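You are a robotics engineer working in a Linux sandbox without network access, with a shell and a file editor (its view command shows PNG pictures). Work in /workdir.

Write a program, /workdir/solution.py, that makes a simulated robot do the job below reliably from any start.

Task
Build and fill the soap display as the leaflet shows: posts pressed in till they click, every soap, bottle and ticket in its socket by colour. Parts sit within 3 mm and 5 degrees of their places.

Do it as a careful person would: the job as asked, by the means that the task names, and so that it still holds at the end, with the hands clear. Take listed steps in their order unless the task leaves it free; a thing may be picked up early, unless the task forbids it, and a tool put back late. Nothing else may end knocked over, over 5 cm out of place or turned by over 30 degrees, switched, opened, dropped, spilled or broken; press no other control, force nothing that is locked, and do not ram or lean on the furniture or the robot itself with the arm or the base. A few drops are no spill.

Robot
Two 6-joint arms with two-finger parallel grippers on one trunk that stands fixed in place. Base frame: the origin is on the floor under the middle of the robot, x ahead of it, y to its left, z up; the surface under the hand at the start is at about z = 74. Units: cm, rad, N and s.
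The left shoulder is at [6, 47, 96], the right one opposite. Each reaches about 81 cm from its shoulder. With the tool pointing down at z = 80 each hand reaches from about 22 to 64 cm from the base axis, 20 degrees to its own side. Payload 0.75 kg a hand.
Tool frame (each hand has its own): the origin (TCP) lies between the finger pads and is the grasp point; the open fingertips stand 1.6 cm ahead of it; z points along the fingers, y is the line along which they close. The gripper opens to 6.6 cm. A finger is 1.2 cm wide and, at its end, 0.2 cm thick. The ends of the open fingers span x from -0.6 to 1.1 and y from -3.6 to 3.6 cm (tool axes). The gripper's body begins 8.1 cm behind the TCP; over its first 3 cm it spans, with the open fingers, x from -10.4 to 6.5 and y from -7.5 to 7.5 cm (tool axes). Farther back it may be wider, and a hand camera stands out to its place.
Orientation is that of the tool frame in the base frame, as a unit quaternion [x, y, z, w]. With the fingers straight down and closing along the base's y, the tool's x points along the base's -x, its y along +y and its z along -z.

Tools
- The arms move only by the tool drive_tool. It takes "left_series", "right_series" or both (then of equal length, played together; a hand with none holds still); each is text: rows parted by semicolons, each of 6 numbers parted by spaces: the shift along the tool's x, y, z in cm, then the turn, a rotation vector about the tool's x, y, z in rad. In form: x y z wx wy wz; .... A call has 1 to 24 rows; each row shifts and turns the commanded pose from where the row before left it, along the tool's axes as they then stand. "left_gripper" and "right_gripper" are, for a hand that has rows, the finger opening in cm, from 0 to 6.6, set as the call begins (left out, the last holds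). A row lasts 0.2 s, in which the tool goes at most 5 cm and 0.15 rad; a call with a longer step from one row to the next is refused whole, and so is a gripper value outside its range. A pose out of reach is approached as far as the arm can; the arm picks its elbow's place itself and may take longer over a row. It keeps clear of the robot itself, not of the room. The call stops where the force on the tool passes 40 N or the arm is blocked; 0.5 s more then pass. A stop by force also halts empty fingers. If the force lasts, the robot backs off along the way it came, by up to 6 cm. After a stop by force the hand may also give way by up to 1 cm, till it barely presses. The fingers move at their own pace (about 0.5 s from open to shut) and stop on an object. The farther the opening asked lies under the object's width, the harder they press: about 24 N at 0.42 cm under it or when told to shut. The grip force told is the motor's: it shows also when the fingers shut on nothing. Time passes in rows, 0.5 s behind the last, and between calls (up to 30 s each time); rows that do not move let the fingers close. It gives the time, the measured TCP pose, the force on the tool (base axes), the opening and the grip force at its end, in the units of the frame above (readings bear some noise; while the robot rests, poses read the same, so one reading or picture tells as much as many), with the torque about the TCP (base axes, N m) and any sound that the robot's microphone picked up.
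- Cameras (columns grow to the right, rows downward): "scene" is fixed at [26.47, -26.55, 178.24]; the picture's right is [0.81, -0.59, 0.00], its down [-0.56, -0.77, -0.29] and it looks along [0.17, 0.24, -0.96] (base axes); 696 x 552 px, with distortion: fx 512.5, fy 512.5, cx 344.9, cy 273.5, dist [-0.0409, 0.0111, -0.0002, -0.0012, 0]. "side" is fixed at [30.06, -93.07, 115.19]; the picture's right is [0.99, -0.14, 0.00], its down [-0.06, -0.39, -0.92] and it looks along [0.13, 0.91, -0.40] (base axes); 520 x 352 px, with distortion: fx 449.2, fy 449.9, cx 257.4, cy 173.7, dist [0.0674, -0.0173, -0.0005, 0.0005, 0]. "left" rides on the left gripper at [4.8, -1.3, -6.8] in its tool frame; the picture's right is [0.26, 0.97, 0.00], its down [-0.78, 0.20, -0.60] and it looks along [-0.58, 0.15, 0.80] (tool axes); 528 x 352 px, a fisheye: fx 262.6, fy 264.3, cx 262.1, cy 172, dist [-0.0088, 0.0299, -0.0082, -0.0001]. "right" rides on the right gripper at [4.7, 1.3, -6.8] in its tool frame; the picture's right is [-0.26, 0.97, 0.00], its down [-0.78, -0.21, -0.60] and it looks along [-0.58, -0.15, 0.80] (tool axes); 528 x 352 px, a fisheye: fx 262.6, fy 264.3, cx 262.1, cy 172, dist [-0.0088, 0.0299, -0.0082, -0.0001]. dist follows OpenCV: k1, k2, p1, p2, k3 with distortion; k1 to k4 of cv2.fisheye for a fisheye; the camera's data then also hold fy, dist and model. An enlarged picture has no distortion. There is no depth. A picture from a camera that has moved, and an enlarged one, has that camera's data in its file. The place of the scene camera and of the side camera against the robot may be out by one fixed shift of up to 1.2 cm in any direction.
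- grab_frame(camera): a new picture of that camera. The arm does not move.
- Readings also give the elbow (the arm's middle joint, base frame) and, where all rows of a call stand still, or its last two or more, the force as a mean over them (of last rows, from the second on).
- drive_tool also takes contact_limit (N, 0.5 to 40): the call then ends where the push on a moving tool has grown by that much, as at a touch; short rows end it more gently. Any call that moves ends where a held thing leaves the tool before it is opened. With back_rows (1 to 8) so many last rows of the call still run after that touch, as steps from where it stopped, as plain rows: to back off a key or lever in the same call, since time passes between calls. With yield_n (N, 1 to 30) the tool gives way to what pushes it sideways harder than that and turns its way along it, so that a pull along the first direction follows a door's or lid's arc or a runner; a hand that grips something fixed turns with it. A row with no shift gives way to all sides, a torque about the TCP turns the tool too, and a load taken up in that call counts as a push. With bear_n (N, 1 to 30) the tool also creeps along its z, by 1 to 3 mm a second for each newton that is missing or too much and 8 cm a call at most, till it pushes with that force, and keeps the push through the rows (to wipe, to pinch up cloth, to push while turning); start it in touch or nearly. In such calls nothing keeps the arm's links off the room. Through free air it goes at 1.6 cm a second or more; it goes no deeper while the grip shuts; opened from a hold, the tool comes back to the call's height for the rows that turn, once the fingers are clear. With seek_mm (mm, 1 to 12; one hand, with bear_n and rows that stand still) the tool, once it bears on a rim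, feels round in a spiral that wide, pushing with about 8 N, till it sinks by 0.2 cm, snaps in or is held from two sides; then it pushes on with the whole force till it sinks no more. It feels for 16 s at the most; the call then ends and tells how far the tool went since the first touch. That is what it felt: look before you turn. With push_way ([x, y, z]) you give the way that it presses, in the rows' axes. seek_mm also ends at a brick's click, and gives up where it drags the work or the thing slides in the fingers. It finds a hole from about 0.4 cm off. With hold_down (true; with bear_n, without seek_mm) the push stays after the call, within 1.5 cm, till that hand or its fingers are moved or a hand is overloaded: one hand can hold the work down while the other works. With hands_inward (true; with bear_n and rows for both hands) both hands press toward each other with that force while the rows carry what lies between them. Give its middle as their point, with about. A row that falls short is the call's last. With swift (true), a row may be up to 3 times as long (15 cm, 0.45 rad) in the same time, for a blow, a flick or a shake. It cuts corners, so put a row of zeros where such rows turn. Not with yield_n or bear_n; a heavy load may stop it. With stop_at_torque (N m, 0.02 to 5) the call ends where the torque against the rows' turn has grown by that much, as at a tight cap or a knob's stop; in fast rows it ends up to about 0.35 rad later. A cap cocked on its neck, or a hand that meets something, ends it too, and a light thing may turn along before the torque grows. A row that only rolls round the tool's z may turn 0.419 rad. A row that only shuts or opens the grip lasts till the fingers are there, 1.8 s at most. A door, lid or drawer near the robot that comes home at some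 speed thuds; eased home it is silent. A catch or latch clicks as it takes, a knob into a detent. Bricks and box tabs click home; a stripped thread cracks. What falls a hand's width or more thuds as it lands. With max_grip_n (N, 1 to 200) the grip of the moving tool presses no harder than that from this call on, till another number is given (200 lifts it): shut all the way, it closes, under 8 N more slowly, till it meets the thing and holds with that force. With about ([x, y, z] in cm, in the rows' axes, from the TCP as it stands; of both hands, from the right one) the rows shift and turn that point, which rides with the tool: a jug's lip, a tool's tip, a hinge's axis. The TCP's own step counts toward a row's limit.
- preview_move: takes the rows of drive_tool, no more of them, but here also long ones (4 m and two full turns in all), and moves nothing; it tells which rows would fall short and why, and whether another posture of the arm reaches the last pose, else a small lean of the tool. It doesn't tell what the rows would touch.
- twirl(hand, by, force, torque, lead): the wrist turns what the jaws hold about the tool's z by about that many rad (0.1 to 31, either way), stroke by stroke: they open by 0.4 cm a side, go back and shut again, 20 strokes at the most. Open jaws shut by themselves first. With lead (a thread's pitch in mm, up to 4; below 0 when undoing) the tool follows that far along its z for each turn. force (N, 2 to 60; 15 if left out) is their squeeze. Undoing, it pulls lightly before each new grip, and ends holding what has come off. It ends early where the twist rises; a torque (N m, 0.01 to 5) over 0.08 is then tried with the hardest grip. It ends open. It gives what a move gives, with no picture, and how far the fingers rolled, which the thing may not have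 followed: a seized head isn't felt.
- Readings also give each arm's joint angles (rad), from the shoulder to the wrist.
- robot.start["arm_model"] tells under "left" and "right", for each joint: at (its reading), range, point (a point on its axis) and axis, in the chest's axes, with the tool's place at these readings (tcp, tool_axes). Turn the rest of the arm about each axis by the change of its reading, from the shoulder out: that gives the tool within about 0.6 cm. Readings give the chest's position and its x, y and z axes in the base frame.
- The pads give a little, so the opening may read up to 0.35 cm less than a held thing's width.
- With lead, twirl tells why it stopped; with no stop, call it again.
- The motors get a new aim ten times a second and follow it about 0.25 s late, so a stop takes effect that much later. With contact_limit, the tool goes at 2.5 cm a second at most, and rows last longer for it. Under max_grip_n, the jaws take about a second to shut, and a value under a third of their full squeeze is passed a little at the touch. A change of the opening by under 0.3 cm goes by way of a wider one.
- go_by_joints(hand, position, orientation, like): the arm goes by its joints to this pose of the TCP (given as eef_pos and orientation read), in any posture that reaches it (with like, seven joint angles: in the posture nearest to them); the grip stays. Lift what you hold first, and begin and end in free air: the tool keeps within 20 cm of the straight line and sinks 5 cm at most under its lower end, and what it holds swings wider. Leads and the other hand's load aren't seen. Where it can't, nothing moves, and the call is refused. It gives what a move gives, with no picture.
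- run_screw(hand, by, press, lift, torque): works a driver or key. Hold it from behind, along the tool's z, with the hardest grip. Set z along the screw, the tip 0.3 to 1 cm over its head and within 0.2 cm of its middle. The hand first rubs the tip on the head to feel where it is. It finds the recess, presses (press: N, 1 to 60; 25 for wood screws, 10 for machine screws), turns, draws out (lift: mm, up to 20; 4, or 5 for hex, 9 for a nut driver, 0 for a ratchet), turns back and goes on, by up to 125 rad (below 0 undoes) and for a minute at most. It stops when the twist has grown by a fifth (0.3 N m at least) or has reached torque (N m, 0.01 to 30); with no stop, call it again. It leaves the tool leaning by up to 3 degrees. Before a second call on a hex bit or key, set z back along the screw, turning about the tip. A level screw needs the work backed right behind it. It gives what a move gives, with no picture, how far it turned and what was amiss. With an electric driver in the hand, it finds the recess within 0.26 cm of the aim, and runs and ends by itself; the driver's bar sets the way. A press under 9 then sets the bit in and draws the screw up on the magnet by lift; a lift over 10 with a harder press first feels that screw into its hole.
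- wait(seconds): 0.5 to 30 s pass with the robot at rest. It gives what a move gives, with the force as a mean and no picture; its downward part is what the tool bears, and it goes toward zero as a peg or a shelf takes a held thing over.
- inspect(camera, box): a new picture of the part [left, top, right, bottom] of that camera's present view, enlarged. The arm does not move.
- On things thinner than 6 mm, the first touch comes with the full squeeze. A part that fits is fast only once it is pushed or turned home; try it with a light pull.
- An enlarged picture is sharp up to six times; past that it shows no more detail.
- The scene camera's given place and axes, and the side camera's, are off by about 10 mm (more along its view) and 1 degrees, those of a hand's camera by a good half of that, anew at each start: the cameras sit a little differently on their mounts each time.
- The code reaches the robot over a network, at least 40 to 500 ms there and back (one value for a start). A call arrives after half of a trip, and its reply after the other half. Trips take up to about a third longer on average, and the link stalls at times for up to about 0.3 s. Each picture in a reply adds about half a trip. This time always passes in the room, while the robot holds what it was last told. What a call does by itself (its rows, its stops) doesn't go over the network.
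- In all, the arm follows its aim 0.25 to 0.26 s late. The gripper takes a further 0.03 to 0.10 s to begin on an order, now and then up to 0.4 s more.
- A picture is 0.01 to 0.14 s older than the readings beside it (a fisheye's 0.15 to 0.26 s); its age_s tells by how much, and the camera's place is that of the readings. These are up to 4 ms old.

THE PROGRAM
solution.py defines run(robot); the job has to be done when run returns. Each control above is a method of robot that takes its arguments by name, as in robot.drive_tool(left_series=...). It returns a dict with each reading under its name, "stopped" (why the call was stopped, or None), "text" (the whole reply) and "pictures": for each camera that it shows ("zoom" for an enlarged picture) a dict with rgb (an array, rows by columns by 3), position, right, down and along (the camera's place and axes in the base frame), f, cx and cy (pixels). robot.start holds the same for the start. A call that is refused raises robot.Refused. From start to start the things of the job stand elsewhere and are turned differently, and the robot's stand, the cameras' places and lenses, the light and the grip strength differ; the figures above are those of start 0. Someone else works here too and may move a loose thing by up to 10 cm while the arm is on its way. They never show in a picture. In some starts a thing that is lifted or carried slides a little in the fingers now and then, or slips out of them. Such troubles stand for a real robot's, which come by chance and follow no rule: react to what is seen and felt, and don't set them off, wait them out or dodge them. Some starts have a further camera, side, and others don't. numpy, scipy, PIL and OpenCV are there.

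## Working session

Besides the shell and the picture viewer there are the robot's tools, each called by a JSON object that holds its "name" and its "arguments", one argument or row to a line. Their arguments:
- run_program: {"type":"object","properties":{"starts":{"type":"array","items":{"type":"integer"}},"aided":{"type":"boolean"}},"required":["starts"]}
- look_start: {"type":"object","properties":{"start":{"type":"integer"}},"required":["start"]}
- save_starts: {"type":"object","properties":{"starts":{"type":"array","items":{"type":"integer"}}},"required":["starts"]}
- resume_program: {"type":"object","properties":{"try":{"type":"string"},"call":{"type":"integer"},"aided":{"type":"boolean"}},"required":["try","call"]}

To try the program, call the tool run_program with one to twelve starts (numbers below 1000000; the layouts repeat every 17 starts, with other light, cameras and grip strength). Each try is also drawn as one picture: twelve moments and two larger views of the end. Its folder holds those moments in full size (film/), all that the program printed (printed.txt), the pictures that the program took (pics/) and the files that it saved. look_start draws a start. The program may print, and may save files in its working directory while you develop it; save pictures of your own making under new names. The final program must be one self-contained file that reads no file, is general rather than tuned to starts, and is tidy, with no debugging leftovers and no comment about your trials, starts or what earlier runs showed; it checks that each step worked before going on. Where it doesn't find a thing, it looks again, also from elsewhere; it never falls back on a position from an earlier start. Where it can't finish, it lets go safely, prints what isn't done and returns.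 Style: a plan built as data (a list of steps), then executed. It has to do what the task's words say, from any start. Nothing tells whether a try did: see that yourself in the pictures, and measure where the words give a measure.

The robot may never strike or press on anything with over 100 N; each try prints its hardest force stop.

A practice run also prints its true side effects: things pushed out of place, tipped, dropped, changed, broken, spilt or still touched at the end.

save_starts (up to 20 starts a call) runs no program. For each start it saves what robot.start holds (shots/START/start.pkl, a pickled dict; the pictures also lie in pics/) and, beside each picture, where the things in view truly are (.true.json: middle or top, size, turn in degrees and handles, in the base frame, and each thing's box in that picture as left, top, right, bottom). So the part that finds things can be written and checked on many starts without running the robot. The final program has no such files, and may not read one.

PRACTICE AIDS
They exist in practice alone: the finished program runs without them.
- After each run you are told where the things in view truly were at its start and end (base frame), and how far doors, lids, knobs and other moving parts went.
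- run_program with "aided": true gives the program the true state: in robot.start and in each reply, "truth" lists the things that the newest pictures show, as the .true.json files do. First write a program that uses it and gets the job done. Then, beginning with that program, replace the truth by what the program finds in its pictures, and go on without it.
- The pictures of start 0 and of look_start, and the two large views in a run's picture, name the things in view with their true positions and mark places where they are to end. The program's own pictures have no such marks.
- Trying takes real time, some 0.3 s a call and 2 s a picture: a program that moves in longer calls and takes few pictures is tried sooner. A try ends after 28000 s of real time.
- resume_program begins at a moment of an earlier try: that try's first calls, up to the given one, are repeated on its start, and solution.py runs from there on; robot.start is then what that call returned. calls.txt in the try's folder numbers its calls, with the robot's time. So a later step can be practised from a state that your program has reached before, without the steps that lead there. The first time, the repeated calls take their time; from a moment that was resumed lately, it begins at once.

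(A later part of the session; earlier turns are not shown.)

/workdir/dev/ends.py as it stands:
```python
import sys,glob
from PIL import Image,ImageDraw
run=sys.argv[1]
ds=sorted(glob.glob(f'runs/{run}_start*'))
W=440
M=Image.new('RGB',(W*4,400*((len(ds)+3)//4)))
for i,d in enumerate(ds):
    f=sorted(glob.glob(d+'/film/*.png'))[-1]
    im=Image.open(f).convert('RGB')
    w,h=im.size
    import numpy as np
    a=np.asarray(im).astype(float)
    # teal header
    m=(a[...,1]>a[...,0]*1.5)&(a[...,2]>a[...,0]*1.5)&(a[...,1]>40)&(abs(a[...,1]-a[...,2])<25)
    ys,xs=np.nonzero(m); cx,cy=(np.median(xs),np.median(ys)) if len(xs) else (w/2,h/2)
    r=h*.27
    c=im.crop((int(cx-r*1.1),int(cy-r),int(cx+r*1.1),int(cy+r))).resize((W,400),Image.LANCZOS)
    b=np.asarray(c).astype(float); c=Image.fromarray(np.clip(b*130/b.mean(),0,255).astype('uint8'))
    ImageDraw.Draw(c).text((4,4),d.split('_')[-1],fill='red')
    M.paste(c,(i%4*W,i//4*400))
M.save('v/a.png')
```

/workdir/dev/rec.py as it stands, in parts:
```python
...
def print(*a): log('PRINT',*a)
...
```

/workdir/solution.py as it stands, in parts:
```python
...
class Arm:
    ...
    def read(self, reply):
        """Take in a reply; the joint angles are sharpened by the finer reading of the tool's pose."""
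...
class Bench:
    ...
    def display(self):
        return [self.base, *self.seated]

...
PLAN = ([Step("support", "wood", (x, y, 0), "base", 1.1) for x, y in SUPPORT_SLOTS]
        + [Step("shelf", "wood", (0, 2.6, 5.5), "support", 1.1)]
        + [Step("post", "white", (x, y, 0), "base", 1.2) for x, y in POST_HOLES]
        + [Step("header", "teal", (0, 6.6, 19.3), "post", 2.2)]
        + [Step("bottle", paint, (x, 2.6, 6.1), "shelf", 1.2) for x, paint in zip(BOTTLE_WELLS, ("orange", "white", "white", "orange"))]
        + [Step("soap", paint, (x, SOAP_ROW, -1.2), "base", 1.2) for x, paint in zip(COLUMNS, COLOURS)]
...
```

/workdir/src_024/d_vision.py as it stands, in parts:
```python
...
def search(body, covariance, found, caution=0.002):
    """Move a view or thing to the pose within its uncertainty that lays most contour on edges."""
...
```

{"name": "run_program", "arguments": {
  "starts": [278,279,280,282,285,286,287,288,294,298,300,301]
}}

```text
start 278: the program ran to its end; ended at 1260 s after 1015 calls; force stops 0; side effects: none; picture: runs/030_start278/film.png
truly, at the start (base frame, cm): display base middle [52.7, -2.3, 75.1], turned -99.0 degrees; shelf support middle [32.7, -37.9, 74.6], turned 101.0 degrees; shelf support middle [49.5, -36.9, 74.6], turned 112.0 degrees; bottle shelf middle [31.9, -5.7, 74.9], turned -91.0 degrees; header board middle [58.0, -33.0, 77.9], turned -90.0 degrees; pink soap box middle [50.7, 28.9, 77.3], turned 102.0 degrees; pink price ticket middle [36.7, 17.5, 76.1], turned -90.0 degrees; yellow soap box middle [54.9, 17.5, 77.3], turned -134.0 degrees; yellow price ticket middle [48.1, 17.5, 76.1], turned -90.0 degrees; green soap box middle [58.8, 27.7, 77.3], turned -92.0 degrees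; green price ticket middle [40.5, 17.5, 76.1], turned -90.0 degrees; blue soap box middle [29.1, 33.6, 77.3], turned 140.0 degrees; blue price ticket middle [32.9, 17.5, 76.1], turned -90.0 degrees; purple soap box middle [44.9, 32.8, 77.3], turned -136.0 degrees; purple price ticket middle [44.3, 17.5, 76.1], turned -90.0 degrees; orange hand wash bottle middle [42.5, 25.6, 78.6], turned -173.0 degrees
truly, at the end (base frame, cm): display base middle [42.0, 0.8, 75.1], turned -166.0 degrees; shelf support middle [54.6, 1.3, 78.9], turned 14.0 degrees; shelf support middle [30.7, -4.7, 78.9], turned 14.0 degrees; bottle shelf middle [42.7, -1.6, 82.6], turned -166.0 degrees; header board middle [43.7, -5.6, 99.0], turned -166.0 degrees; pink soap box middle [52.1, 6.4, 78.3], turned 14.0 degrees; pink price ticket middle [51.2, 10.1, 76.7], turned 14.0 degrees; yellow soap box middle [46.8, 5.0, 78.3], turned -166.0 degrees; yellow price ticket middle [45.8, 8.7, 76.7], turned -166.0 degrees; green soap box middle [41.3, 3.7, 78.3], turned -165.0 degrees; green price ticket middle [40.4, 7.3, 76.7], turned -166.0 degrees; blue soap box middle [35.9, 2.2, 78.3], turned -166.0 degrees; blue price ticket middle [35.0, 5.9, 76.7], turned 14.0 degrees; purple soap box middle [30.5, 0.8, 78.3], turned -166.0 degrees; purple price ticket middle [29.5, 4.5, 76.7], turned -166.0 degrees; orange hand wash bottle middle [34.7, -3.5, 86.9], turned 122.0 degrees

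start 279: the program ran to its end; ended at 1709 s after 1093 calls; force stops 0; side effects: none; picture: runs/030_start279/film.png
truly, at the start (base frame, cm): display base middle [46.6, 9.0, 75.1], turned -95.0 degrees; shelf support middle [32.9, -31.5, 74.6], turned 112.0 degrees; shelf support middle [42.6, -30.2, 74.6], turned 98.0 degrees; bottle shelf middle [28.0, 3.9, 74.9], turned -91.0 degrees; header board middle [58.0, -23.0, 77.9], turned -90.0 degrees; pink soap box middle [52.8, 42.1, 77.3], turned -20.0 degrees; pink price ticket middle [36.7, 27.5, 76.1], turned -90.0 degrees; yellow soap box middle [28.9, 47.8, 77.3], turned -19.0 degrees; yellow price ticket middle [48.1, 27.5, 76.1], turned -90.0 degrees; green soap box middle [33.0, 35.3, 77.3], turned 153.0 degrees; green price ticket middle [40.5, 27.5, 76.1], turned -90.0 degrees; blue soap box middle [65.7, 19.6, 77.3], turned -139.0 degrees; blue price ticket middle [32.9, 27.5, 76.1], turned -90.0 degrees; purple soap box middle [30.0, 21.9, 77.3], turned -60.0 degrees; purple price ticket middle [44.3, 27.5, 76.1], turned -90.0 degrees; orange hand wash bottle middle [44.2, 47.5, 78.6], turned 0.0 degrees
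truly, at the end (base frame, cm): display base middle [42.1, 2.6, 75.1], turned -101.0 degrees; shelf support middle [42.4, -9.9, 78.9], turned 79.0 degrees; shelf support middle [46.9, 14.2, 78.9], turned 79.0 degrees; bottle shelf middle [44.6, 2.1, 82.6], turned -101.0 degrees; header board middle [48.6, 1.4, 99.0], turned -101.0 degrees; pink soap box middle [41.4, 14.2, 78.3], turned -101.0 degrees; pink price ticket middle [37.6, 14.9, 76.7], turned 79.0 degrees; yellow soap box middle [40.3, 8.7, 78.3], turned 80.0 degrees; yellow price ticket middle [36.6, 9.3, 76.7], turned -101.0 degrees; green soap box middle [39.3, 3.1, 78.3], turned -101.0 degrees; green price ticket middle [35.5, 3.8, 76.7], turned 79.0 degrees; blue soap box middle [38.3, -2.4, 78.3], turned -101.0 degrees; blue price ticket middle [34.5, -1.7, 76.7], turned 79.0 degrees; purple soap box middle [37.2, -7.9, 78.3], turned 79.0 degrees; purple price ticket middle [33.5, -7.2, 76.7], turned -101.0 degrees; orange hand wash bottle middle [46.2, 10.0, 86.9], turned 98.0 degrees

start 280: the program ran to its end; ended at 1616 s after 1038 calls; force stops 0; side effects: none; picture: runs/030_start280/film.png
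truly, at the start (base frame, cm): display base middle [49.3, -1.6, 75.1], turned -84.0 degrees; shelf support middle [33.3, -41.9, 74.6], turned 110.0 degrees; shelf support middle [46.9, -40.0, 74.6], turned 109.0 degrees; bottle shelf middle [32.5, -1.3, 74.9], turned -93.0 degrees; header board middle [58.0, -33.0, 77.9], turned -90.0 degrees; pink soap box middle [56.2, 27.9, 77.3], turned 171.0 degrees; pink price ticket middle [36.7, 17.5, 76.1], turned -90.0 degrees; yellow soap box middle [37.9, 28.8, 77.3], turned -40.0 degrees; yellow price ticket middle [48.1, 17.5, 76.1], turned -90.0 degrees; green soap box middle [57.2, 18.7, 77.3], turned -26.0 degrees; green price ticket middle [40.5, 17.5, 76.1], turned -90.0 degrees; blue soap box middle [28.9, 26.0, 77.3], turned -58.0 degrees; blue price ticket middle [32.9, 17.5, 76.1], turned -90.0 degrees; purple soap box middle [50.0, 29.6, 77.3], turned -110.0 degrees; purple price ticket middle [44.3, 17.5, 76.1], turned -90.0 degrees; orange hand wash bottle middle [45.0, 37.6, 78.6], turned -110.0 degrees
truly, at the end (base frame, cm): display base middle [42.2, -3.6, 75.1], turned -111.0 degrees; shelf support middle [40.1, -16.1, 78.9], turned 69.0 degrees; shelf support middle [49.1, 6.8, 78.9], turned 69.0 degrees; bottle shelf middle [44.6, -4.7, 82.6], turned -111.0 degrees; header board middle [48.4, -6.0, 99.0], turned -111.0 degrees; pink soap box middle [43.5, 7.9, 78.3], turned -111.0 degrees; pink price ticket middle [40.0, 9.2, 76.7], turned 69.0 degrees; yellow soap box middle [41.5, 2.6, 78.3], turned -111.0 degrees; yellow price ticket middle [38.0, 4.0, 76.7], turned -111.0 degrees; green soap box middle [39.5, -2.7, 78.3], turned -111.0 degrees; green price ticket middle [35.9, -1.2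, 76.7], turned -112.0 degrees; blue soap box middle [37.5, -7.8, 78.3], turned 69.0 degrees; blue price ticket middle [33.9, -6.4, 76.7], turned -112.0 degrees; purple soap box middle [35.4, -13.0, 78.3], turned -111.0 degrees; purple price ticket middle [31.8, -11.6, 76.7], turned -112.0 degrees; orange hand wash bottle middle [47.6, 2.8, 86.9], turned -121.0 degrees

start 282: the program ran to its end; ended at 1410 s after 1012 calls; force stops 0; side effects: none; picture: runs/030_start282/film.png
truly, at the start (base frame, cm): display base middle [52.3, -3.2, 75.1], turned -99.0 degrees; shelf support middle [30.9, -41.3, 74.6], turned 108.0 degrees; shelf support middle [50.8, -39.2, 74.6], turned 75.0 degrees; bottle shelf middle [32.2, -0.2, 74.9], turned -84.0 degrees; header board middle [58.0, -33.0, 77.9], turned -90.0 degrees; pink soap box middle [48.9, 29.4, 77.3], turned 169.0 degrees; pink price ticket middle [36.7, 17.5, 76.1], turned -90.0 degrees; yellow soap box middle [29.0, 31.5, 77.3], turned -8.0 degrees; yellow price ticket middle [48.1, 17.5, 76.1], turned -90.0 degrees; green soap box middle [60.3, 37.8, 77.3], turned -94.0 degrees; green price ticket middle [40.5, 17.5, 76.1], turned -90.0 degrees; blue soap box middle [52.6, 16.7, 77.3], turned 139.0 degrees; blue price ticket middle [32.9, 17.5, 76.1], turned -90.0 degrees; purple soap box middle [59.5, 17.5, 77.3], turned 39.0 degrees; purple price ticket middle [44.3, 17.5, 76.1], turned -90.0 degrees; orange hand wash bottle middle [53.4, 38.8, 78.6], turned -162.0 degrees
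truly, at the end (base frame, cm): display base middle [42.2, 0.3, 75.1], turned -165.0 degrees; shelf support middle [54.7, 1.0, 78.9], turned 15.0 degrees; shelf support middle [31.0, -5.4, 78.9], turned 15.0 degrees; bottle shelf middle [42.9, -2.2, 82.6], turned -165.0 degrees; header board middle [43.9, -6.1, 99.0], turned -165.0 degrees; pink soap box middle [52.3, 6.1, 78.3], turned -165.0 degrees; pink price ticket middle [51.2, 9.7, 76.7], turned 15.0 degrees; yellow soap box middle [46.9, 4.5, 78.3], turned 15.0 degrees; yellow price ticket middle [45.8, 8.2, 76.7], turned -165.0 degrees; green soap box middle [41.5, 3.1, 78.3], turned -165.0 degrees; green price ticket middle [40.4, 6.8, 76.7], turned -165.0 degrees; blue soap box middle [36.0, 1.6, 78.3], turned 15.0 degrees; blue price ticket middle [35.0, 5.3, 76.7], turned 15.0 degrees; purple soap box middle [30.6, 0.1, 78.3], turned 15.0 degrees; purple price ticket middle [29.6, 3.8, 76.7], turned -165.0 degrees; orange hand wash bottle middle [50.7, -0.2, 86.9], turned -167.0 degrees

start 285: the program ran to its end; ended at 1719 s after 1156 calls; force stops 0; side effects: none; picture: runs/030_start285/film.png
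truly, at the start (base frame, cm): display base middle [54.8, 0.5, 75.1], turned 85.0 degrees; shelf support middle [38.5, -36.9, 74.6], turned 112.0 degrees; shelf support middle [51.9, -34.2, 74.6], turned 113.0 degrees; bottle shelf middle [36.7, 0.8, 74.9], turned 95.0 degrees; header board middle [63.0, -28.0, 77.9], turned -90.0 degrees; pink soap box middle [66.0, 21.0, 77.3], turned -34.0 degrees; pink price ticket middle [41.7, 22.5, 76.1], turned -90.0 degrees; yellow soap box middle [37.5, 32.9, 77.3], turned 5.0 degrees; yellow price ticket middle [53.1, 22.5, 76.1], turned -90.0 degrees; green soap box middle [62.9, 27.1, 77.3], turned -142.0 degrees; green price ticket middle [45.5, 22.5, 76.1], turned -90.0 degrees; blue soap box middle [45.5, 30.5, 77.3], turned -51.0 degrees; blue price ticket middle [37.9, 22.5, 76.1], turned -90.0 degrees; purple soap box middle [54.8, 27.3, 77.3], turned -1.0 degrees; purple price ticket middle [49.3, 22.5, 76.1], turned -90.0 degrees; orange hand wash bottle middle [61.8, 40.0, 78.6], turned 69.0 degrees
truly, at the end (base frame, cm): display base middle [45.0, 3.0, 75.1], turned -179.0 degrees; shelf support middle [57.3, 0.5, 78.9], turned -179.0 degrees; shelf support middle [32.8, 0.2, 78.9], turned 1.0 degrees; bottle shelf middle [45.1, 0.3, 82.6], turned -179.0 degrees; header board middle [45.1, -3.6, 99.0], turned -179.0 degrees; pink soap box middle [56.2, 6.0, 78.3], turned 1.0 degrees; pink price ticket middle [56.1, 9.8, 76.7], turned -179.0 degrees; yellow soap box middle [50.5, 5.9, 78.3], turned 1.0 degrees; yellow price ticket middle [50.5, 9.7, 76.7], turned -179.0 degrees; green soap box middle [45.0, 5.8, 78.3], turned -179.0 degrees; green price ticket middle [45.0, 9.6, 76.7], turned -179.0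 degrees; blue soap box middle [39.4, 5.8, 78.3], turned -179.0 degrees; blue price ticket middle [39.4, 9.6, 76.7], turned 1.0 degrees; purple soap box middle [33.8, 5.7, 78.3], turned 1.0 degrees; purple price ticket middle [33.8, 9.5, 76.7], turned -180.0 degrees; orange hand wash bottle middle [37.0, 0.1, 86.9], turned 89.0 degrees

start 286: the program ran to its end; ended at 1410 s after 1068 calls; force stops 0; side effects: none; picture: runs/030_start286/film.png
truly, at the start (base frame, cm): display base middle [48.7, -3.8, 75.1], turned -91.0 degrees; shelf support middle [34.1, -42.8, 74.6], turned 130.0 degrees; shelf support middle [52.0, -38.3, 74.6], turned 84.0 degrees; bottle shelf middle [32.2, -4.1, 74.9], turned -88.0 degrees; header board middle [58.0, -33.0, 77.9], turned -90.0 degrees; pink soap box middle [57.2, 24.5, 77.3], turned -78.0 degrees; pink price ticket middle [36.7, 17.5, 76.1], turned -90.0 degrees; yellow soap box middle [59.4, 17.9, 77.3], turned 56.0 degrees; yellow price ticket middle [48.1, 17.5, 76.1], turned -90.0 degrees; green soap box middle [48.8, 25.9, 77.3], turned -139.0 degrees; green price ticket middle [40.5, 17.5, 76.1], turned -90.0 degrees; blue soap box middle [40.3, 29.3, 77.3], turned -124.0 degrees; blue price ticket middle [32.9, 17.5, 76.1], turned -90.0 degrees; purple soap box middle [53.2, 17.7, 77.3], turned 41.0 degrees; purple price ticket middle [44.3, 17.5, 76.1], turned -90.0 degrees; orange hand wash bottle middle [50.8, 33.3, 78.6], turned -3.0 degrees
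truly, at the end (base frame, cm): display base middle [39.7, 1.2, 75.1], turned -166.0 degrees; shelf support middle [28.4, -4.2, 78.9], turned 14.0 degrees; shelf support middle [52.3, 1.6, 78.9], turned 14.0 degrees; bottle shelf middle [40.3, -1.4, 82.6], turned -166.0 degrees; header board middle [41.3, -5.2, 99.0], turned -166.0 degrees; pink soap box middle [49.9, 6.7, 78.3], turned -166.0 degrees; pink price ticket middle [49.0, 10.4, 76.7], turned 13.0 degrees; yellow soap box middle [44.5, 5.3, 78.3], turned 14.0 degrees; yellow price ticket middle [43.6, 9.1, 76.7], turned -166.0 degrees; green soap box middle [39.0, 4.0, 78.3], turned -166.0 degrees; green price ticket middle [38.1, 7.7, 76.7], turned -166.0 degrees; blue soap box middle [33.6, 2.7, 78.3], turned 14.0 degrees; blue price ticket middle [32.7, 6.4, 76.7], turned 14.0 degrees; purple soap box middle [28.1, 1.4, 78.3], turned 14.0 degrees; purple price ticket middle [27.2, 5.1, 76.7], turned -166.0 degrees; orange hand wash bottle middle [48.2, 0.5, 86.9], turned 10.0 degrees

start 287: the program ran to its end; ended at 1644 s after 1211 calls; force stops 0; side effects: none; picture: runs/030_start287/film.png
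truly, at the start (base frame, cm): display base middle [56.5, -7.4, 75.1], turned -81.0 degrees; shelf support middle [37.8, -44.5, 74.6], turned 86.0 degrees; shelf support middle [51.6, -42.6, 74.6], turned 95.0 degrees; bottle shelf middle [37.6, -10.6, 74.9], turned -75.0 degrees; header board middle [63.0, -38.0, 77.9], turned -90.0 degrees; pink soap box middle [49.9, 24.9, 77.3], turned 72.0 degrees; pink price ticket middle [41.7, 12.5, 76.1], turned -90.0 degrees; yellow soap box middle [39.2, 24.1, 77.3], turned 88.0 degrees; yellow price ticket middle [53.1, 12.5, 76.1], turned -90.0 degrees; green soap box middle [68.1, 23.8, 77.3], turned -137.0 degrees; green price ticket middle [45.5, 12.5, 76.1], turned -90.0 degrees; blue soap box middle [63.6, 11.5, 77.3], turned 12.0 degrees; blue price ticket middle [37.9, 12.5, 76.1], turned -90.0 degrees; purple soap box middle [61.3, 18.8, 77.3], turned -144.0 degrees; purple price ticket middle [49.3, 12.5, 76.1], turned -90.0 degrees; orange hand wash bottle middle [55.7, 25.4, 78.6], turned 84.0 degrees
truly, at the end (base frame, cm): display base middle [43.6, -4.6, 75.1], turned -174.0 degrees; shelf support middle [56.1, -5.9, 78.9], turned 6.0 degrees; shelf support middle [31.7, -8.6, 78.9], turned 6.0 degrees; bottle shelf middle [43.9, -7.3, 82.6], turned -174.0 degrees; header board middle [44.4, -11.2, 99.0], turned -174.0 degrees; pink soap box middle [54.3, -0.5, 78.3], turned 6.0 degrees; pink price ticket middle [54.0, 3.2, 76.7], turned -173.0 degrees; yellow soap box middle [48.9, -1.2, 78.3], turned 7.0 degrees; yellow price ticket middle [48.4, 2.6, 76.7], turned -174.0 degrees; green soap box middle [43.2, -1.7, 78.3], turned -174.0 degrees; green price ticket middle [42.8, 2.0, 76.7], turned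 -174.0 degrees; blue soap box middle [37.7, -2.4, 78.3], turned 6.0 degrees; blue price ticket middle [37.3, 1.4, 76.7], turned -174.0 degrees; purple soap box middle [32.2, -3.0, 78.3], turned -173.0 degrees; purple price ticket middle [31.7, 0.8, 76.7], turned -174.0 degrees; orange hand wash bottle middle [36.0, -8.3, 86.9], turned 150.0 degrees

start 288: the program ran to its end; ended at 1505 s after 1094 calls; force stops 0; side effects: none; picture: runs/030_start288/film.png
truly, at the start (base frame, cm): display base middle [44.4, -9.3, 75.1], turned -93.0 degrees; shelf support middle [30.6, -43.2, 74.6], turned 94.0 degrees; shelf support middle [43.3, -44.4, 74.6], turned 116.0 degrees; bottle shelf middle [28.8, -5.3, 74.9], turned -84.0 degrees; header board middle [53.0, -38.0, 77.9], turned -90.0 degrees; pink soap box middle [37.1, 30.9, 77.3], turned 40.0 degrees; pink price ticket middle [31.7, 12.5, 76.1], turned -90.0 degrees; yellow soap box middle [49.8, 9.4, 77.3], turned 178.0 degrees; yellow price ticket middle [43.1, 12.5, 76.1], turned -90.0 degrees; green soap box middle [54.6, 16.7, 77.3], turned 87.0 degrees; green price ticket middle [35.5, 12.5, 76.1], turned -90.0 degrees; blue soap box middle [55.5, 31.8, 77.3], turned -15.0 degrees; blue price ticket middle [27.9, 12.5, 76.1], turned -90.0 degrees; purple soap box middle [37.3, 21.7, 77.3], turned 1.0 degrees; purple price ticket middle [39.3, 12.5, 76.1], turned -90.0 degrees; orange hand wash bottle middle [46.4, 24.6, 78.6], turned 80.0 degrees
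truly, at the end (base frame, cm): display base middle [41.7, -4.1, 75.1], turned -173.0 degrees; shelf support middle [54.3, -5.2, 78.9], turned 7.0 degrees; shelf support middle [29.8, -8.1, 78.9], turned 7.0 degrees; bottle shelf middle [42.1, -6.7, 82.6], turned -173.0 degrees; header board middle [42.5, -10.7, 99.0], turned -173.0 degrees; pink soap box middle [52.5, 0.1, 78.3], turned 7.0 degrees; pink price ticket middle [52.0, 3.8, 76.7], turned 7.0 degrees; yellow soap box middle [47.0, -0.6, 78.3], turned -173.0 degrees; yellow price ticket middle [46.5, 3.2, 76.7], turned -173.0 degrees; green soap box middle [41.4, -1.3, 78.3], turned 7.0 degrees; green price ticket middle [41.0, 2.5, 76.7], turned 7.0 degrees; blue soap box middle [35.9, -1.9, 78.3], turned 7.0 degrees; blue price ticket middle [35.4, 1.9, 76.7], turned 7.0 degrees; purple soap box middle [30.3, -2.6, 78.3], turned 7.0 degrees; purple price ticket middle [29.8, 1.3, 76.7], turned -174.0 degrees; orange hand wash bottle middle [34.1, -7.7, 86.9], turned 128.0 degrees

start 294: the program ran to its end; ended at 1636 s after 1172 calls; force stops 0; side effects: none; picture: runs/030_start294/film.png
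truly, at the start (base frame, cm): display base middle [49.5, -3.5, 75.1], turned -90.0 degrees; shelf support middle [31.7, -38.6, 74.6], turned 111.0 degrees; shelf support middle [46.1, -37.9, 74.6], turned 73.0 degrees; bottle shelf middle [30.9, -1.0, 74.9], turned -94.0 degrees; header board middle [58.0, -33.0, 77.9], turned -90.0 degrees; pink soap box middle [51.2, 26.1, 77.3], turned 115.0 degrees; pink price ticket middle [36.7, 17.5, 76.1], turned -90.0 degrees; yellow soap box middle [30.3, 28.7, 77.3], turned -8.0 degrees; yellow price ticket middle [48.1, 17.5, 76.1], turned -90.0 degrees; green soap box middle [65.3, 3.1, 77.3], turned -133.0 degrees; green price ticket middle [40.5, 17.5, 76.1], turned -90.0 degrees; blue soap box middle [67.0, 9.6, 77.3], turned -128.0 degrees; blue price ticket middle [32.9, 17.5, 76.1], turned -90.0 degrees; purple soap box middle [45.3, 27.9, 77.3], turned -69.0 degrees; purple price ticket middle [44.3, 17.5, 76.1], turned -90.0 degrees; orange hand wash bottle middle [55.9, 37.7, 78.6], turned -90.0 degrees
truly, at the end (base frame, cm): display base middle [37.4, -2.8, 75.1], turned -104.0 degrees; shelf support middle [43.0, 8.4, 78.9], turned 76.0 degrees; shelf support middle [36.9, -15.4, 78.9], turned 76.0 degrees; bottle shelf middle [39.9, -3.5, 82.6], turned -104.0 degrees; header board middle [43.8, -4.5, 99.0], turned -104.0 degrees; pink soap box middle [37.4, 8.8, 78.3], turned 76.0 degrees; pink price ticket middle [33.7, 9.7, 76.7], turned -105.0 degrees; yellow soap box middle [36.1, 3.3, 78.3], turned 75.0 degrees; yellow price ticket middle [32.3, 4.3, 76.7], turned -105.0 degrees; green soap box middle [34.6, -2.0, 78.3], turned -104.0 degrees; green price ticket middle [30.9, -1.1, 76.7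], turned -104.0 degrees; blue soap box middle [33.2, -7.5, 78.3], turned 76.0 degrees; blue price ticket middle [29.5, -6.5, 76.7], turned -105.0 degrees; purple soap box middle [31.8, -13.0, 78.3], turned -105.0 degrees; purple price ticket middle [28.1, -12.0, 76.7], turned -105.0 degrees; orange hand wash bottle middle [42.0, 4.3, 86.9], turned -14.0 degrees

start 298: the program ran to its end; ended at 1568 s after 1156 calls; force stops 0; side effects: none; picture: runs/030_start298/film.png
truly, at the start (base frame, cm): display base middle [49.8, 3.4, 75.1], turned 98.0 degrees; shelf support middle [34.9, -37.9, 74.6], turned 76.0 degrees; shelf support middle [50.4, -34.8, 74.6], turned 117.0 degrees; bottle shelf middle [31.8, -0.5, 74.9], turned 77.0 degrees; header board middle [58.0, -28.0, 77.9], turned -90.0 degrees; pink soap box middle [56.5, 28.1, 77.3], turned 82.0 degrees; pink price ticket middle [36.7, 22.5, 76.1], turned -90.0 degrees; yellow soap box middle [29.7, 43.5, 77.3], turned -19.0 degrees; yellow price ticket middle [48.1, 22.5, 76.1], turned -90.0 degrees; green soap box middle [41.2, 31.9, 77.3], turned -130.0 degrees; green price ticket middle [40.5, 22.5, 76.1], turned -90.0 degrees; blue soap box middle [30.4, 29.2, 77.3], turned 166.0 degrees; blue price ticket middle [32.9, 22.5, 76.1], turned -90.0 degrees; purple soap box middle [49.8, 30.2, 77.3], turned -51.0 degrees; purple price ticket middle [44.3, 22.5, 76.1], turned -90.0 degrees; orange hand wash bottle middle [44.6, 39.7, 78.6], turned -80.0 degrees
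truly, at the end (base frame, cm): display base middle [39.2, 3.5, 75.1], turned 175.0 degrees; shelf support middle [51.2, -0.1, 78.9], turned 175.0 degrees; shelf support middle [26.7, 2.0, 78.9], turned -5.0 degrees; bottle shelf middle [39.0, 0.9, 82.6], turned 175.0 degrees; header board middle [38.7, -3.1, 99.0], turned 175.0 degrees; pink soap box middle [50.6, 5.5, 78.3], turned -5.0 degrees; pink price ticket middle [50.9, 9.2, 76.7], turned -5.0 degrees; yellow soap box middle [45.0, 5.9, 78.3], turned -5.0 degrees; yellow price ticket middle [45.3, 9.7, 76.7], turned 175.0 degrees; green soap box middle [39.5, 6.3, 78.3], turned -5.0 degrees; green price ticket middle [39.8, 10.1, 76.7], turned -5.0 degrees; blue soap box middle [33.8, 6.8, 78.3], turned 175.0 degrees; blue price ticket middle [34.2, 10.6, 76.7], turned -5.0 degrees; purple soap box middle [28.2, 7.4, 78.3], turned 175.0 degrees; purple price ticket middle [28.6, 11.1, 76.7], turned 175.0 degrees; orange hand wash bottle middle [47.0, 0.1, 86.9], turned -46.0 degrees

start 300: the program ran to its end; ended at 1735 s after 1116 calls; force stops 0; side effects: none; picture: runs/030_start300/film.png
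truly, at the start (base frame, cm): display base middle [58.8, -3.6, 75.1], turned -90.0 degrees; shelf support middle [38.8, -40.1, 74.6], turned 91.0 degrees; shelf support middle [55.8, -39.9, 74.6], turned 56.0 degrees; bottle shelf middle [43.4, -2.9, 74.9], turned -80.0 degrees; header board middle [63.0, -33.0, 77.9], turned -90.0 degrees; pink soap box middle [33.8, 3.2, 77.3], turned -87.0 degrees; pink price ticket middle [41.7, 17.5, 76.1], turned -90.0 degrees; yellow soap box middle [54.9, 24.4, 77.3], turned 130.0 degrees; yellow price ticket middle [53.1, 17.5, 76.1], turned -90.0 degrees; green soap box middle [69.4, 17.1, 77.3], turned -91.0 degrees; green price ticket middle [45.5, 17.5, 76.1], turned -90.0 degrees; blue soap box middle [40.3, 28.6, 77.3], turned -126.0 degrees; blue price ticket middle [37.9, 17.5, 76.1], turned -90.0 degrees; purple soap box middle [47.9, 31.2, 77.3], turned -167.0 degrees; purple price ticket middle [49.3, 17.5, 76.1], turned -90.0 degrees; orange hand wash bottle middle [55.9, 31.2, 78.6], turned -116.0 degrees
truly, at the end (base frame, cm): display base middle [43.4, 2.5, 75.1], turned -178.0 degrees; shelf support middle [55.8, 0.4, 78.9], turned 2.0 degrees; shelf support middle [31.2, -0.6, 78.9], turned 2.0 degrees; bottle shelf middle [43.6, -0.1, 82.6], turned -178.0 degrees; header board middle [43.6, -4.1, 99.0], turned -178.0 degrees; pink soap box middle [54.5, 5.8, 78.3], turned -178.0 degrees; pink price ticket middle [54.3, 9.6, 76.7], turned -178.0 degrees; yellow soap box middle [48.9, 5.6, 78.3], turned 2.0 degrees; yellow price ticket middle [48.7, 9.4, 76.7], turned -178.0 degrees; green soap box middle [43.3, 5.4, 78.3], turned -178.0 degrees; green price ticket middle [43.2, 9.2, 76.7], turned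 -178.0 degrees; blue soap box middle [37.7, 5.1, 78.3], turned -178.0 degrees; blue price ticket middle [37.6, 9.0, 76.7], turned 2.0 degrees; purple soap box middle [32.1, 4.9, 78.3], turned -178.0 degrees; purple price ticket middle [32.0, 8.8, 76.7], turned -178.0 degrees; orange hand wash bottle middle [51.7, 0.1, 86.9], turned -94.0 degrees

start 301: the program ran to its end; ended at 1601 s after 1083 calls; force stops 0; side effects: none; picture: runs/030_start301/film.png
truly, at the start (base frame, cm): display base middle [47.4, 4.5, 75.1], turned 91.0 degrees; shelf support middle [34.7, -31.8, 74.6], turned 98.0 degrees; shelf support middle [42.4, -31.0, 74.6], turned 86.0 degrees; bottle shelf middle [31.2, 0.0, 74.9], turned -88.0 degrees; header board middle [58.0, -28.0, 77.9], turned -90.0 degrees; pink soap box middle [61.1, 4.9, 77.3], turned 150.0 degrees; pink price ticket middle [36.7, 22.5, 76.1], turned -90.0 degrees; yellow soap box middle [57.1, 27.8, 77.3], turned -138.0 degrees; yellow price ticket middle [48.1, 22.5, 76.1], turned -90.0 degrees; green soap box middle [60.6, 15.8, 77.3], turned -97.0 degrees; green price ticket middle [40.5, 22.5, 76.1], turned -90.0 degrees; blue soap box middle [35.4, 33.5, 77.3], turned 95.0 degrees; blue price ticket middle [32.9, 22.5, 76.1], turned -90.0 degrees; purple soap box middle [43.3, 33.3, 77.3], turned 36.0 degrees; purple price ticket middle [44.3, 22.5, 76.1], turned -90.0 degrees; orange hand wash bottle middle [46.9, 39.3, 78.6], turned 97.0 degrees
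truly, at the end (base frame, cm): display base middle [39.9, -7.0, 75.1], turned -173.0 degrees; shelf support middle [28.0, -11.1, 78.9], turned -173.0 degrees; shelf support middle [52.4, -8.1, 78.9], turned -173.0 degrees; bottle shelf middle [40.1, -9.6, 82.6], turned 7.0 degrees; header board middle [40.6, -13.5, 99.0], turned -173.0 degrees; pink soap box middle [50.7, -2.8, 78.3], turned 7.0 degrees; pink price ticket middle [50.2, 1.0, 76.7], turned -173.0 degrees; yellow soap box middle [45.2, -3.5, 78.3], turned -173.0 degrees; yellow price ticket middle [44.6, 0.3, 76.7], turned -173.0 degrees; green soap box middle [39.6, -4.1, 78.3], turned -173.0 degrees; green price ticket middle [39.0, -0.3, 76.7], turned 6.0 degrees; blue soap box middle [34.0, -4.8, 78.3], turned -173.0 degrees; blue price ticket middle [33.5, -1.0, 76.7], turned 7.0 degrees; purple soap box middle [28.4, -5.5, 78.3], turned -173.0 degrees; purple price ticket middle [28.0, -1.7, 76.7], turned -173.0 degrees; orange hand wash bottle middle [32.1, -10.7, 86.9], turned 124.0 degrees
```

```bash
cd /workdir; for d in runs/030_*; do echo "$d: $(grep -c snap $d/log.txt) snaps; $(grep -h 'PRINT\|DONE\|Traceback' $d/log.txt | cut -d']' -f2- | cut -c1-110 | tr '\n' '|')"; done; grep -h "to plan" runs/030_*/log.txt | python3 -c "
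import sys,re,numpy as np
E=np.array([re.search(r'plan \[(.*?)\]',l)[1].split() for l in sys.stdin],float);print(len(E),np.percentile(np.hypot(E[:,0],E[:,1]),[50,90,100]))"; python3 dev/ends.py 030
```

```text
runs/030_start278: 2 snaps;  DONE; undone: []|
runs/030_start279: 2 snaps;  DONE; undone: []|
runs/030_start280: 2 snaps;  DONE; undone: []|
runs/030_start282: 2 snaps;  DONE; undone: []|
runs/030_start285: 2 snaps;  DONE; undone: []|
runs/030_start286: 2 snaps;  DONE; undone: []|
runs/030_start287: 2 snaps;  PRINT Taking stock, as the purple ticket does not seem to sit right.| DONE; undone: []|
runs/030_start288: 2 snaps;  DONE; undone: []|
runs/030_start294: 2 snaps;  PRINT Taking stock, as the green soap has slipped out of the fingers.| DONE; undone: []|
runs/030_start298: 2 snaps;  PRINT Taking stock, as the wood support is no longer where it was.| PRINT Taking stock, as the wood support has slipped out of the fingers.| DONE; undone: []|
runs/030_start300: 2 snaps;  PRINT Taking stock, as the fingers did not close on the wood support as they should.| DONE; undone: []|
runs/030_start301: 2 snaps;  DONE; undone: []|
45 [0.36780022 0.70082246 2.51464391]
```

View /workdir/v/a.png

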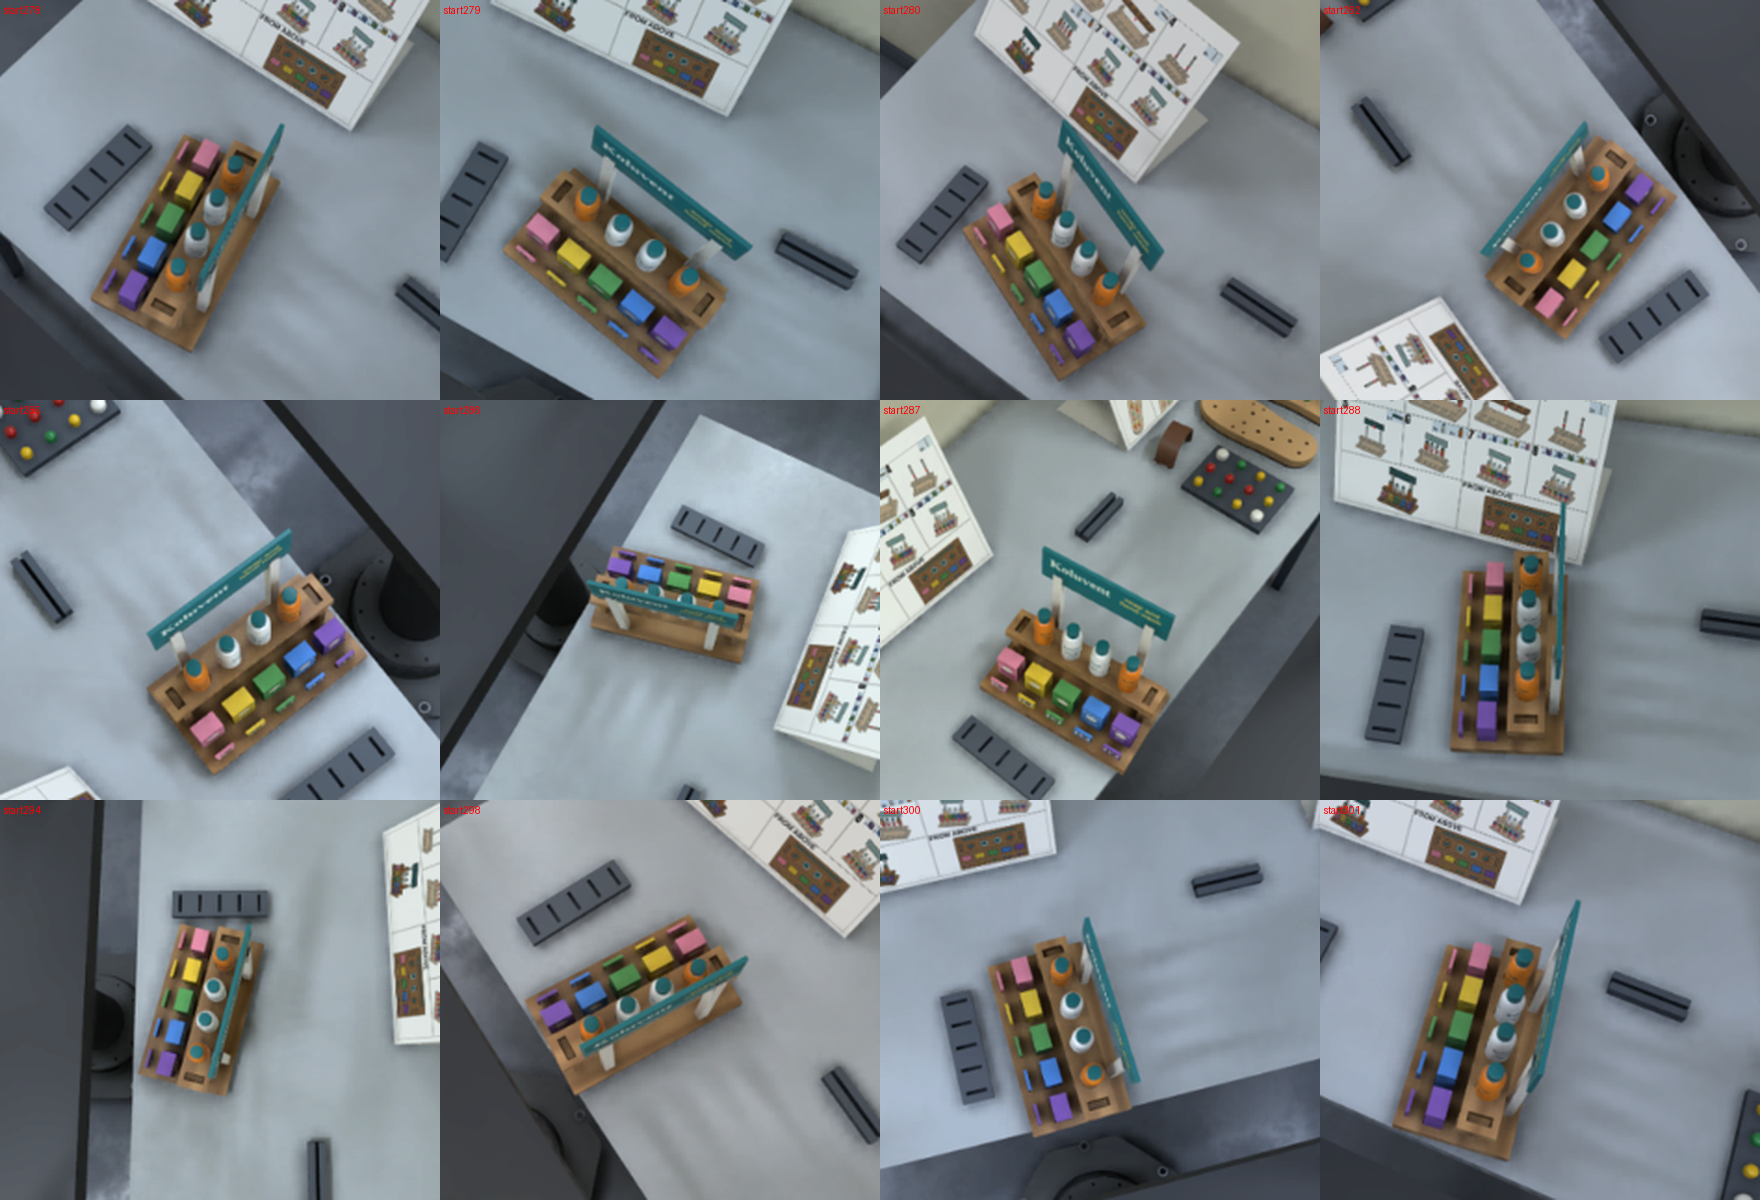

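```bash
cd /workdir && python3 dev/strip.py && head -24 solution.py && grep -n -i "#.*\(run \|start \|trial\|debug\|earlier\|todo\)" solution.py; grep -n "def drag" -A16 solution.py; grep -n "def slide" -A24 solution.py
```

```text
never used set()
undefined set()
2364 lines; longest 138
import contextlib
import copy
import itertools
import math
from collections import Counter, namedtuple

import cv2
import numpy as np
from scipy.optimize import least_squares
from scipy.sparse.csgraph import dijkstra
from scipy.spatial.transform import Rotation

cv2.setNumThreads(1)

# ---------------------------------------------------------------- geometry (cm, rad)

EX, EY, EZ = np.eye(3)
CORNERS = np.array(list(itertools.product((-1, 1), repeat=3)), float)


def unit(v):
    v = np.asarray(v, float)
    return v / np.maximum(np.linalg.norm(v, axis=-1, keepdims=True), 1e-12)

959:    def drag(self, poses):
960-        """Draw a gripped thing over the table; where it sticks, the aim waits while the tool lifts and pulls harder."""
961-        opening, pull = self.opening, 6 * unit(gap(poses[0], poses[1])[:2])
962-        for before, T in zip(poses, [*poses[1:], poses[-1]]):
963-            for start, lift in ((before, 4), (T, 7), (T, 10), (T, 12)):
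964-                self.glide(line(start, T, 0.9), rest=False, force=(*pull, lift))
965-                behind, compliance = gap(self.tool(), T)[:2], self.chain.jacobian(self.q) @ self.give(self.q)
966-                pull += 0.5 * np.linalg.solve(compliance[:2, :2], behind)
967-                if norm(pull) > 27 or self.opening < opening - 0.8:
968-                    return
969-                if behind @ unit(pull) < 0.7:
970-                    break
971-
972-    def grip(self, opening, **options):
973-        self.drive([self.aim] * 2, opening, **options)
974-
975-
774:    def slide(self, thing, T, paints, maps, shrink, reach):
775-        pixels = self.project(apply(T, np.vstack([points for points, _ in thing.shape.hulls]))) / shrink
776-        corner = np.floor(pixels.min(0)) - 5
777-        labels = np.zeros(np.int32(pixels.max(0) + 7 - corner)[::-1], np.uint8)
778-        paint_on(labels, self, thing, T, None, corner, shrink)
779-        reach = np.int32(reach / shrink)
780-        score, body = 0, 1 if len(maps) == 1 else 0.3 if thing.paint == "white" else 0.65  # white shows poorly
781-        for paint, image in maps.items():
782-            inside = np.float32(np.isin(labels, [i + 1 for i, p in enumerate(paints) if p == paint]))
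783-            around = cv2.dilate(inside, disc(4)) - inside
784-            window = cv2.warpAffine(image, np.c_[np.eye(2), reach - corner], tuple(labels.shape[::-1] + 2 * reach),
785-                                    flags=cv2.INTER_NEAREST, borderValue=self.UNSEEN)
786-            share = body if paint == thing.paint else 1 - body
787-            score += share * cv2.matchTemplate(window, inside / (inside.sum() + 1) - around / (around.sum() + 1), cv2.TM_CCORR)
788-        _, best, _, place = cv2.minMaxLoc(score)
789-        middle = apply(T, thing.shape.blocks[0][0])
790-        return best, shifted(T, self.on_level(self.project(middle) + shrink * (place - reach), middle[2]) - middle)
791-
792-
793-# ---------------------------------------------------------------- one arm
794-
795-class Trouble(Exception):
796-    """A step did not go as it should."""
797-
798-
--
2222:    def slide(self, stroke):
2223-        """Grip a wall of the base and draw it along a path."""
2224-        arm, base, grip = stroke.arm, self.bench.base, stroke.grip
2225-        self.park(self.other(arm))
2226-        self.reach_for(arm, base, grip.T, stroke.q, grip.width)
2227-        hold, aboard = inv(base.T) @ arm.tool(), self.bench.aboard()
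2228-        try:
2229-            arm.drag(base.T @ inv(stroke.path[0]) @ stroke.path @ hold)
2230-            arm.glide([shifted(arm.tool(), gap(arm.tool(), base.T @ hold)[2] * EZ)])
2231-        finally:
2232-            R = about_z(heading((arm.tool() @ inv(hold))[:3, 0]))
2233-            base.T = pose(np.r_[(apply(arm.tool(), PAD) - R @ apply(hold, PAD))[:2], base.T[2, 3]], R)
2234-            self.bench.follow_base(aboard)
2235-            self.let_go(arm, base)
2236-        views = [arm.view(), self.bench.scene.close_up(base.corners()) or self.bench.scene.picture()]
2237-        views[1].hidden_by = arm.boxes()
2238-        self.bench.locate_display(views[1:], 1.0, 0.12)
2239-        share = self.bench.locate_display(views, 0.2, 0.025)
2240-        self.bench.follow_base(aboard)
2241-        if share < 0.45:
2242-            raise Trouble("the base is not where the hand left it")
2243-
2244-
2245-# ---------------------------------------------------------------- the job
2246-
```

```bash
cd /workdir && grep -B5 -A10 "PRINT" runs/030_start300/log.txt | grep -v "rehearsed\|saved" | cut -c1-210; echo; grep -m1 -B4 -A7 "PRINT" runs/030_start298/log.txt | grep -v "rehearsed\|saved" | cut -c1-210; echo; grep -B4 -A10 "PRINT" runs/030_start287/log.txt | grep -v "rehearsed\|saved" | cut -c1-170; grep -h "verify teal" runs/030_*/log.txt | cut -c1-100
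```

```text
[171 274] === carry wood support (-12.3, 2.6, 0) right arm 5.287 pad [ 0.4 -0.   4.6] dir [-0.9  0.  -0.3]
[173 286]   look left arm 500 hidden 0.0 dist 24.644 [ 0.7 -0.5 -0.5]
[178 293]   sight wood support 0.984 [0.066 0.131 0.003]
[180 298]   shut [-0.03  0.01 -0.02] 0.0 5.2
[182 302] PRINT Taking stock, as the fingers did not close on the wood support as they should.
[193 309]   display [0.45 1.05] [ 0.022  0.053 -0.   ]
[193 309]   stock: lost wood support 0
[195 321]   look left arm 327 hidden 0.0 dist 33.185 [-0.  -0.8 -0.6]
[196 323]   look right arm 500 hidden 0.0 dist 30.086 [ 0.4  0.6 -0.7]
[202 328]   find wood support [0.78 0.73 0.12 0.1  0.78 0.73] [ 36.3 -33.4  74.6] [0. 1. 0.]
[202 328] === carry wood support (-12.3, 2.6, 0) right arm 5.262 pad [ 0.5 -0.   3.8] dir [-0.9  0.  -0.5]
[203 332]   look left arm 500 hidden 0.0 dist 28.015 [ 0.7 -0.5 -0.5]
[207 337]   sight wood support 0.975 [ 0.006  0.047 -0.001]

[95 146] === carry wood support None right arm 5.969 pad [-0.4  0.   3. ] dir [1.  0.  0.2]
[98 169]   sight wood support 0.0 [0. 0. 0.]
[98 169] PRINT Taking stock, as the wood support is no longer where it was.
[106 172]   display [0.45 1.05] [-0.    -0.01   0.001]
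[106 172]   stock: lost wood support 0
[108 181]   look left arm 303 hidden 0.0 dist 40.2 [-0.1 -0.8 -0.6]
[109 183]   look right arm 500 hidden 0.0 dist 26.595 [ 0.5  0.5 -0.7]
[114 186]   find wood support [0.68 0.6  0.1  0.08 0.7  0.68] [ 42.6 -40.2  74.5] [0.05 1.   0.01]
[115 188]   look left arm 393 hidden 0.0 dist 35.94 [-0.1 -0.7 -0.7]

[1099 1523]   measure [array([ 0.94, 33.  ]), array([ 0.66, 41.  ])] ties [52, 191] [-0.031  0.039  0.003]
[1099 1523]   gauge 0.771 pad [ 0.03 -0.07  2.39] turn [-0.01  0.   -0.01] off [-0.11  0.08  0.07  0.   -0.02 -0.01] 3.2
[1104 1529]   measure [array([ 0.52, 22.  ]), array([ 0.95, 81.  ])] ties [179, 91] [ 0.237 -0.015 -0.002]
[1104 1529]   verify purple ticket [ 0.81  0.05  0.02  0.02 -0.02  0.01] 0.817
[1104 1529] PRINT Taking stock, as the purple ticket does not seem to sit right.
[1115 1538]   display [0.45 0.88] [-0.251  0.078 -0.   ]
[1115 1538]   stock: seated wood shelf 0.857
[1115 1538]   stock: seated teal header 0.992
[1115 1538]   stock: seated orange bottle 0.944
[1115 1538]   stock: seated white bottle 0.943
[1115 1538]   stock: seated white bottle 0.906
[1115 1538]   stock: seated orange bottle 0.944
[1115 1538]   stock: seated pink soap 0.909
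[1115 1538]   stock: seated yellow soap 0.943
[420 583]   verify teal header [-0.09  0.16  0.    0.01  0.    0.01] 0.928
[1007 1251]   verify teal header [-0.11  0.03  0.08  0.    0.   -0.  ] 0.954
[496 844]   verify teal header [0.03 0.13 0.04 0.01 0.   0.  ] 0.888
[1069 1679]   verify teal header [ 0.06  0.02  0.11  0.   -0.    0.  ] 0.954
[408 693]   verify teal header [-0.05  0.1   0.06  0.01 -0.   -0.  ] 0.965
[1020 1592]   verify teal header [-0.09  0.09  0.1   0.01 -0.    0.  ] 0.979
[426 638]   verify teal header [0.01 0.16 0.04 0.02 0.   0.  ] 0.822
[972 1351]   verify teal header [0.02 0.03 0.07 0.   0.   0.  ] 0.895
[517 826]   verify teal header [-0.05  0.06  0.09  0.01  0.   -0.  ] 0.891
[1122 1684]   verify teal header [-0.07 -0.03  0.12  0.    0.   -0.  ] 0.921
[460 649]   verify teal header [-0.04  0.06  0.02  0.    0.    0.  ] 0.926
[1049 1393]   verify teal header [-0.04  0.01  0.14  0.   -0.    0.01] 0.919
[479 681]   verify teal header [-0.1   0.07  0.01  0.01  0.01  0.  ] 0.899
[1164 1598]   verify teal header [-0.06 -0.01  0.03 -0.    0.   -0.01] 0.921
[499 716]   verify teal header [-0.08 -0.14  0.14  0.    0.    0.  ] 0.899
[1075 1486]   verify teal header [ 0.02  0.01  0.1   0.    0.   -0.  ] 0.948
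[395 620]   verify teal header [-0.    0.04  0.1   0.01 -0.    0.  ] 0.904
[1146 1602]   verify teal header [ 0.02  0.09  0.09  0.01 -0.    0.  ] 0.9
[580 826]   verify teal header [-0.03  0.19  0.03  0.01  0.   -0.  ] 0.898
[1128 1540]   verify teal header [-0.06  0.04  0.15  0.   -0.    0.  ] 0.962
[558 936]   verify teal header [0.03 0.15 0.07 0.02 0.   0.  ] 0.941
[1099 1711]   verify teal header [0.06 0.   0.13 0.   0.   0.  ] 0.917
[497 785]   verify teal header [ 0.02 -0.03  0.06  0.02  0.   -0.01] 0.918
[1069 1589]   verify teal header [ 0.09 -0.04  0.11  0.    0.   -0.  ] 0.93
```

```bash
cd /workdir && python3 - <<'E'
p='src/a_geom.py';s=open(p).read()
open(p,'w').write('''"""Build and fill the soap display.

The parts are found with the scene camera, and both arms are calibrated against them. The leaflet's steps (PLAN) are
then carried out in order: one hand seats each part while the other one's camera watches, and the base is slid
whenever its sockets are out of reach. After any trouble the robot takes stock of the table and goes on from there.
"""

'''+s)
E
python3 dev/strip.py && python3 -c "exec(open('solution.py').read()); print(len(PLAN))" && cp solution.py solution_031.py.bak
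```

```text
never used set()
undefined set()
2371 lines; longest 138
20
```

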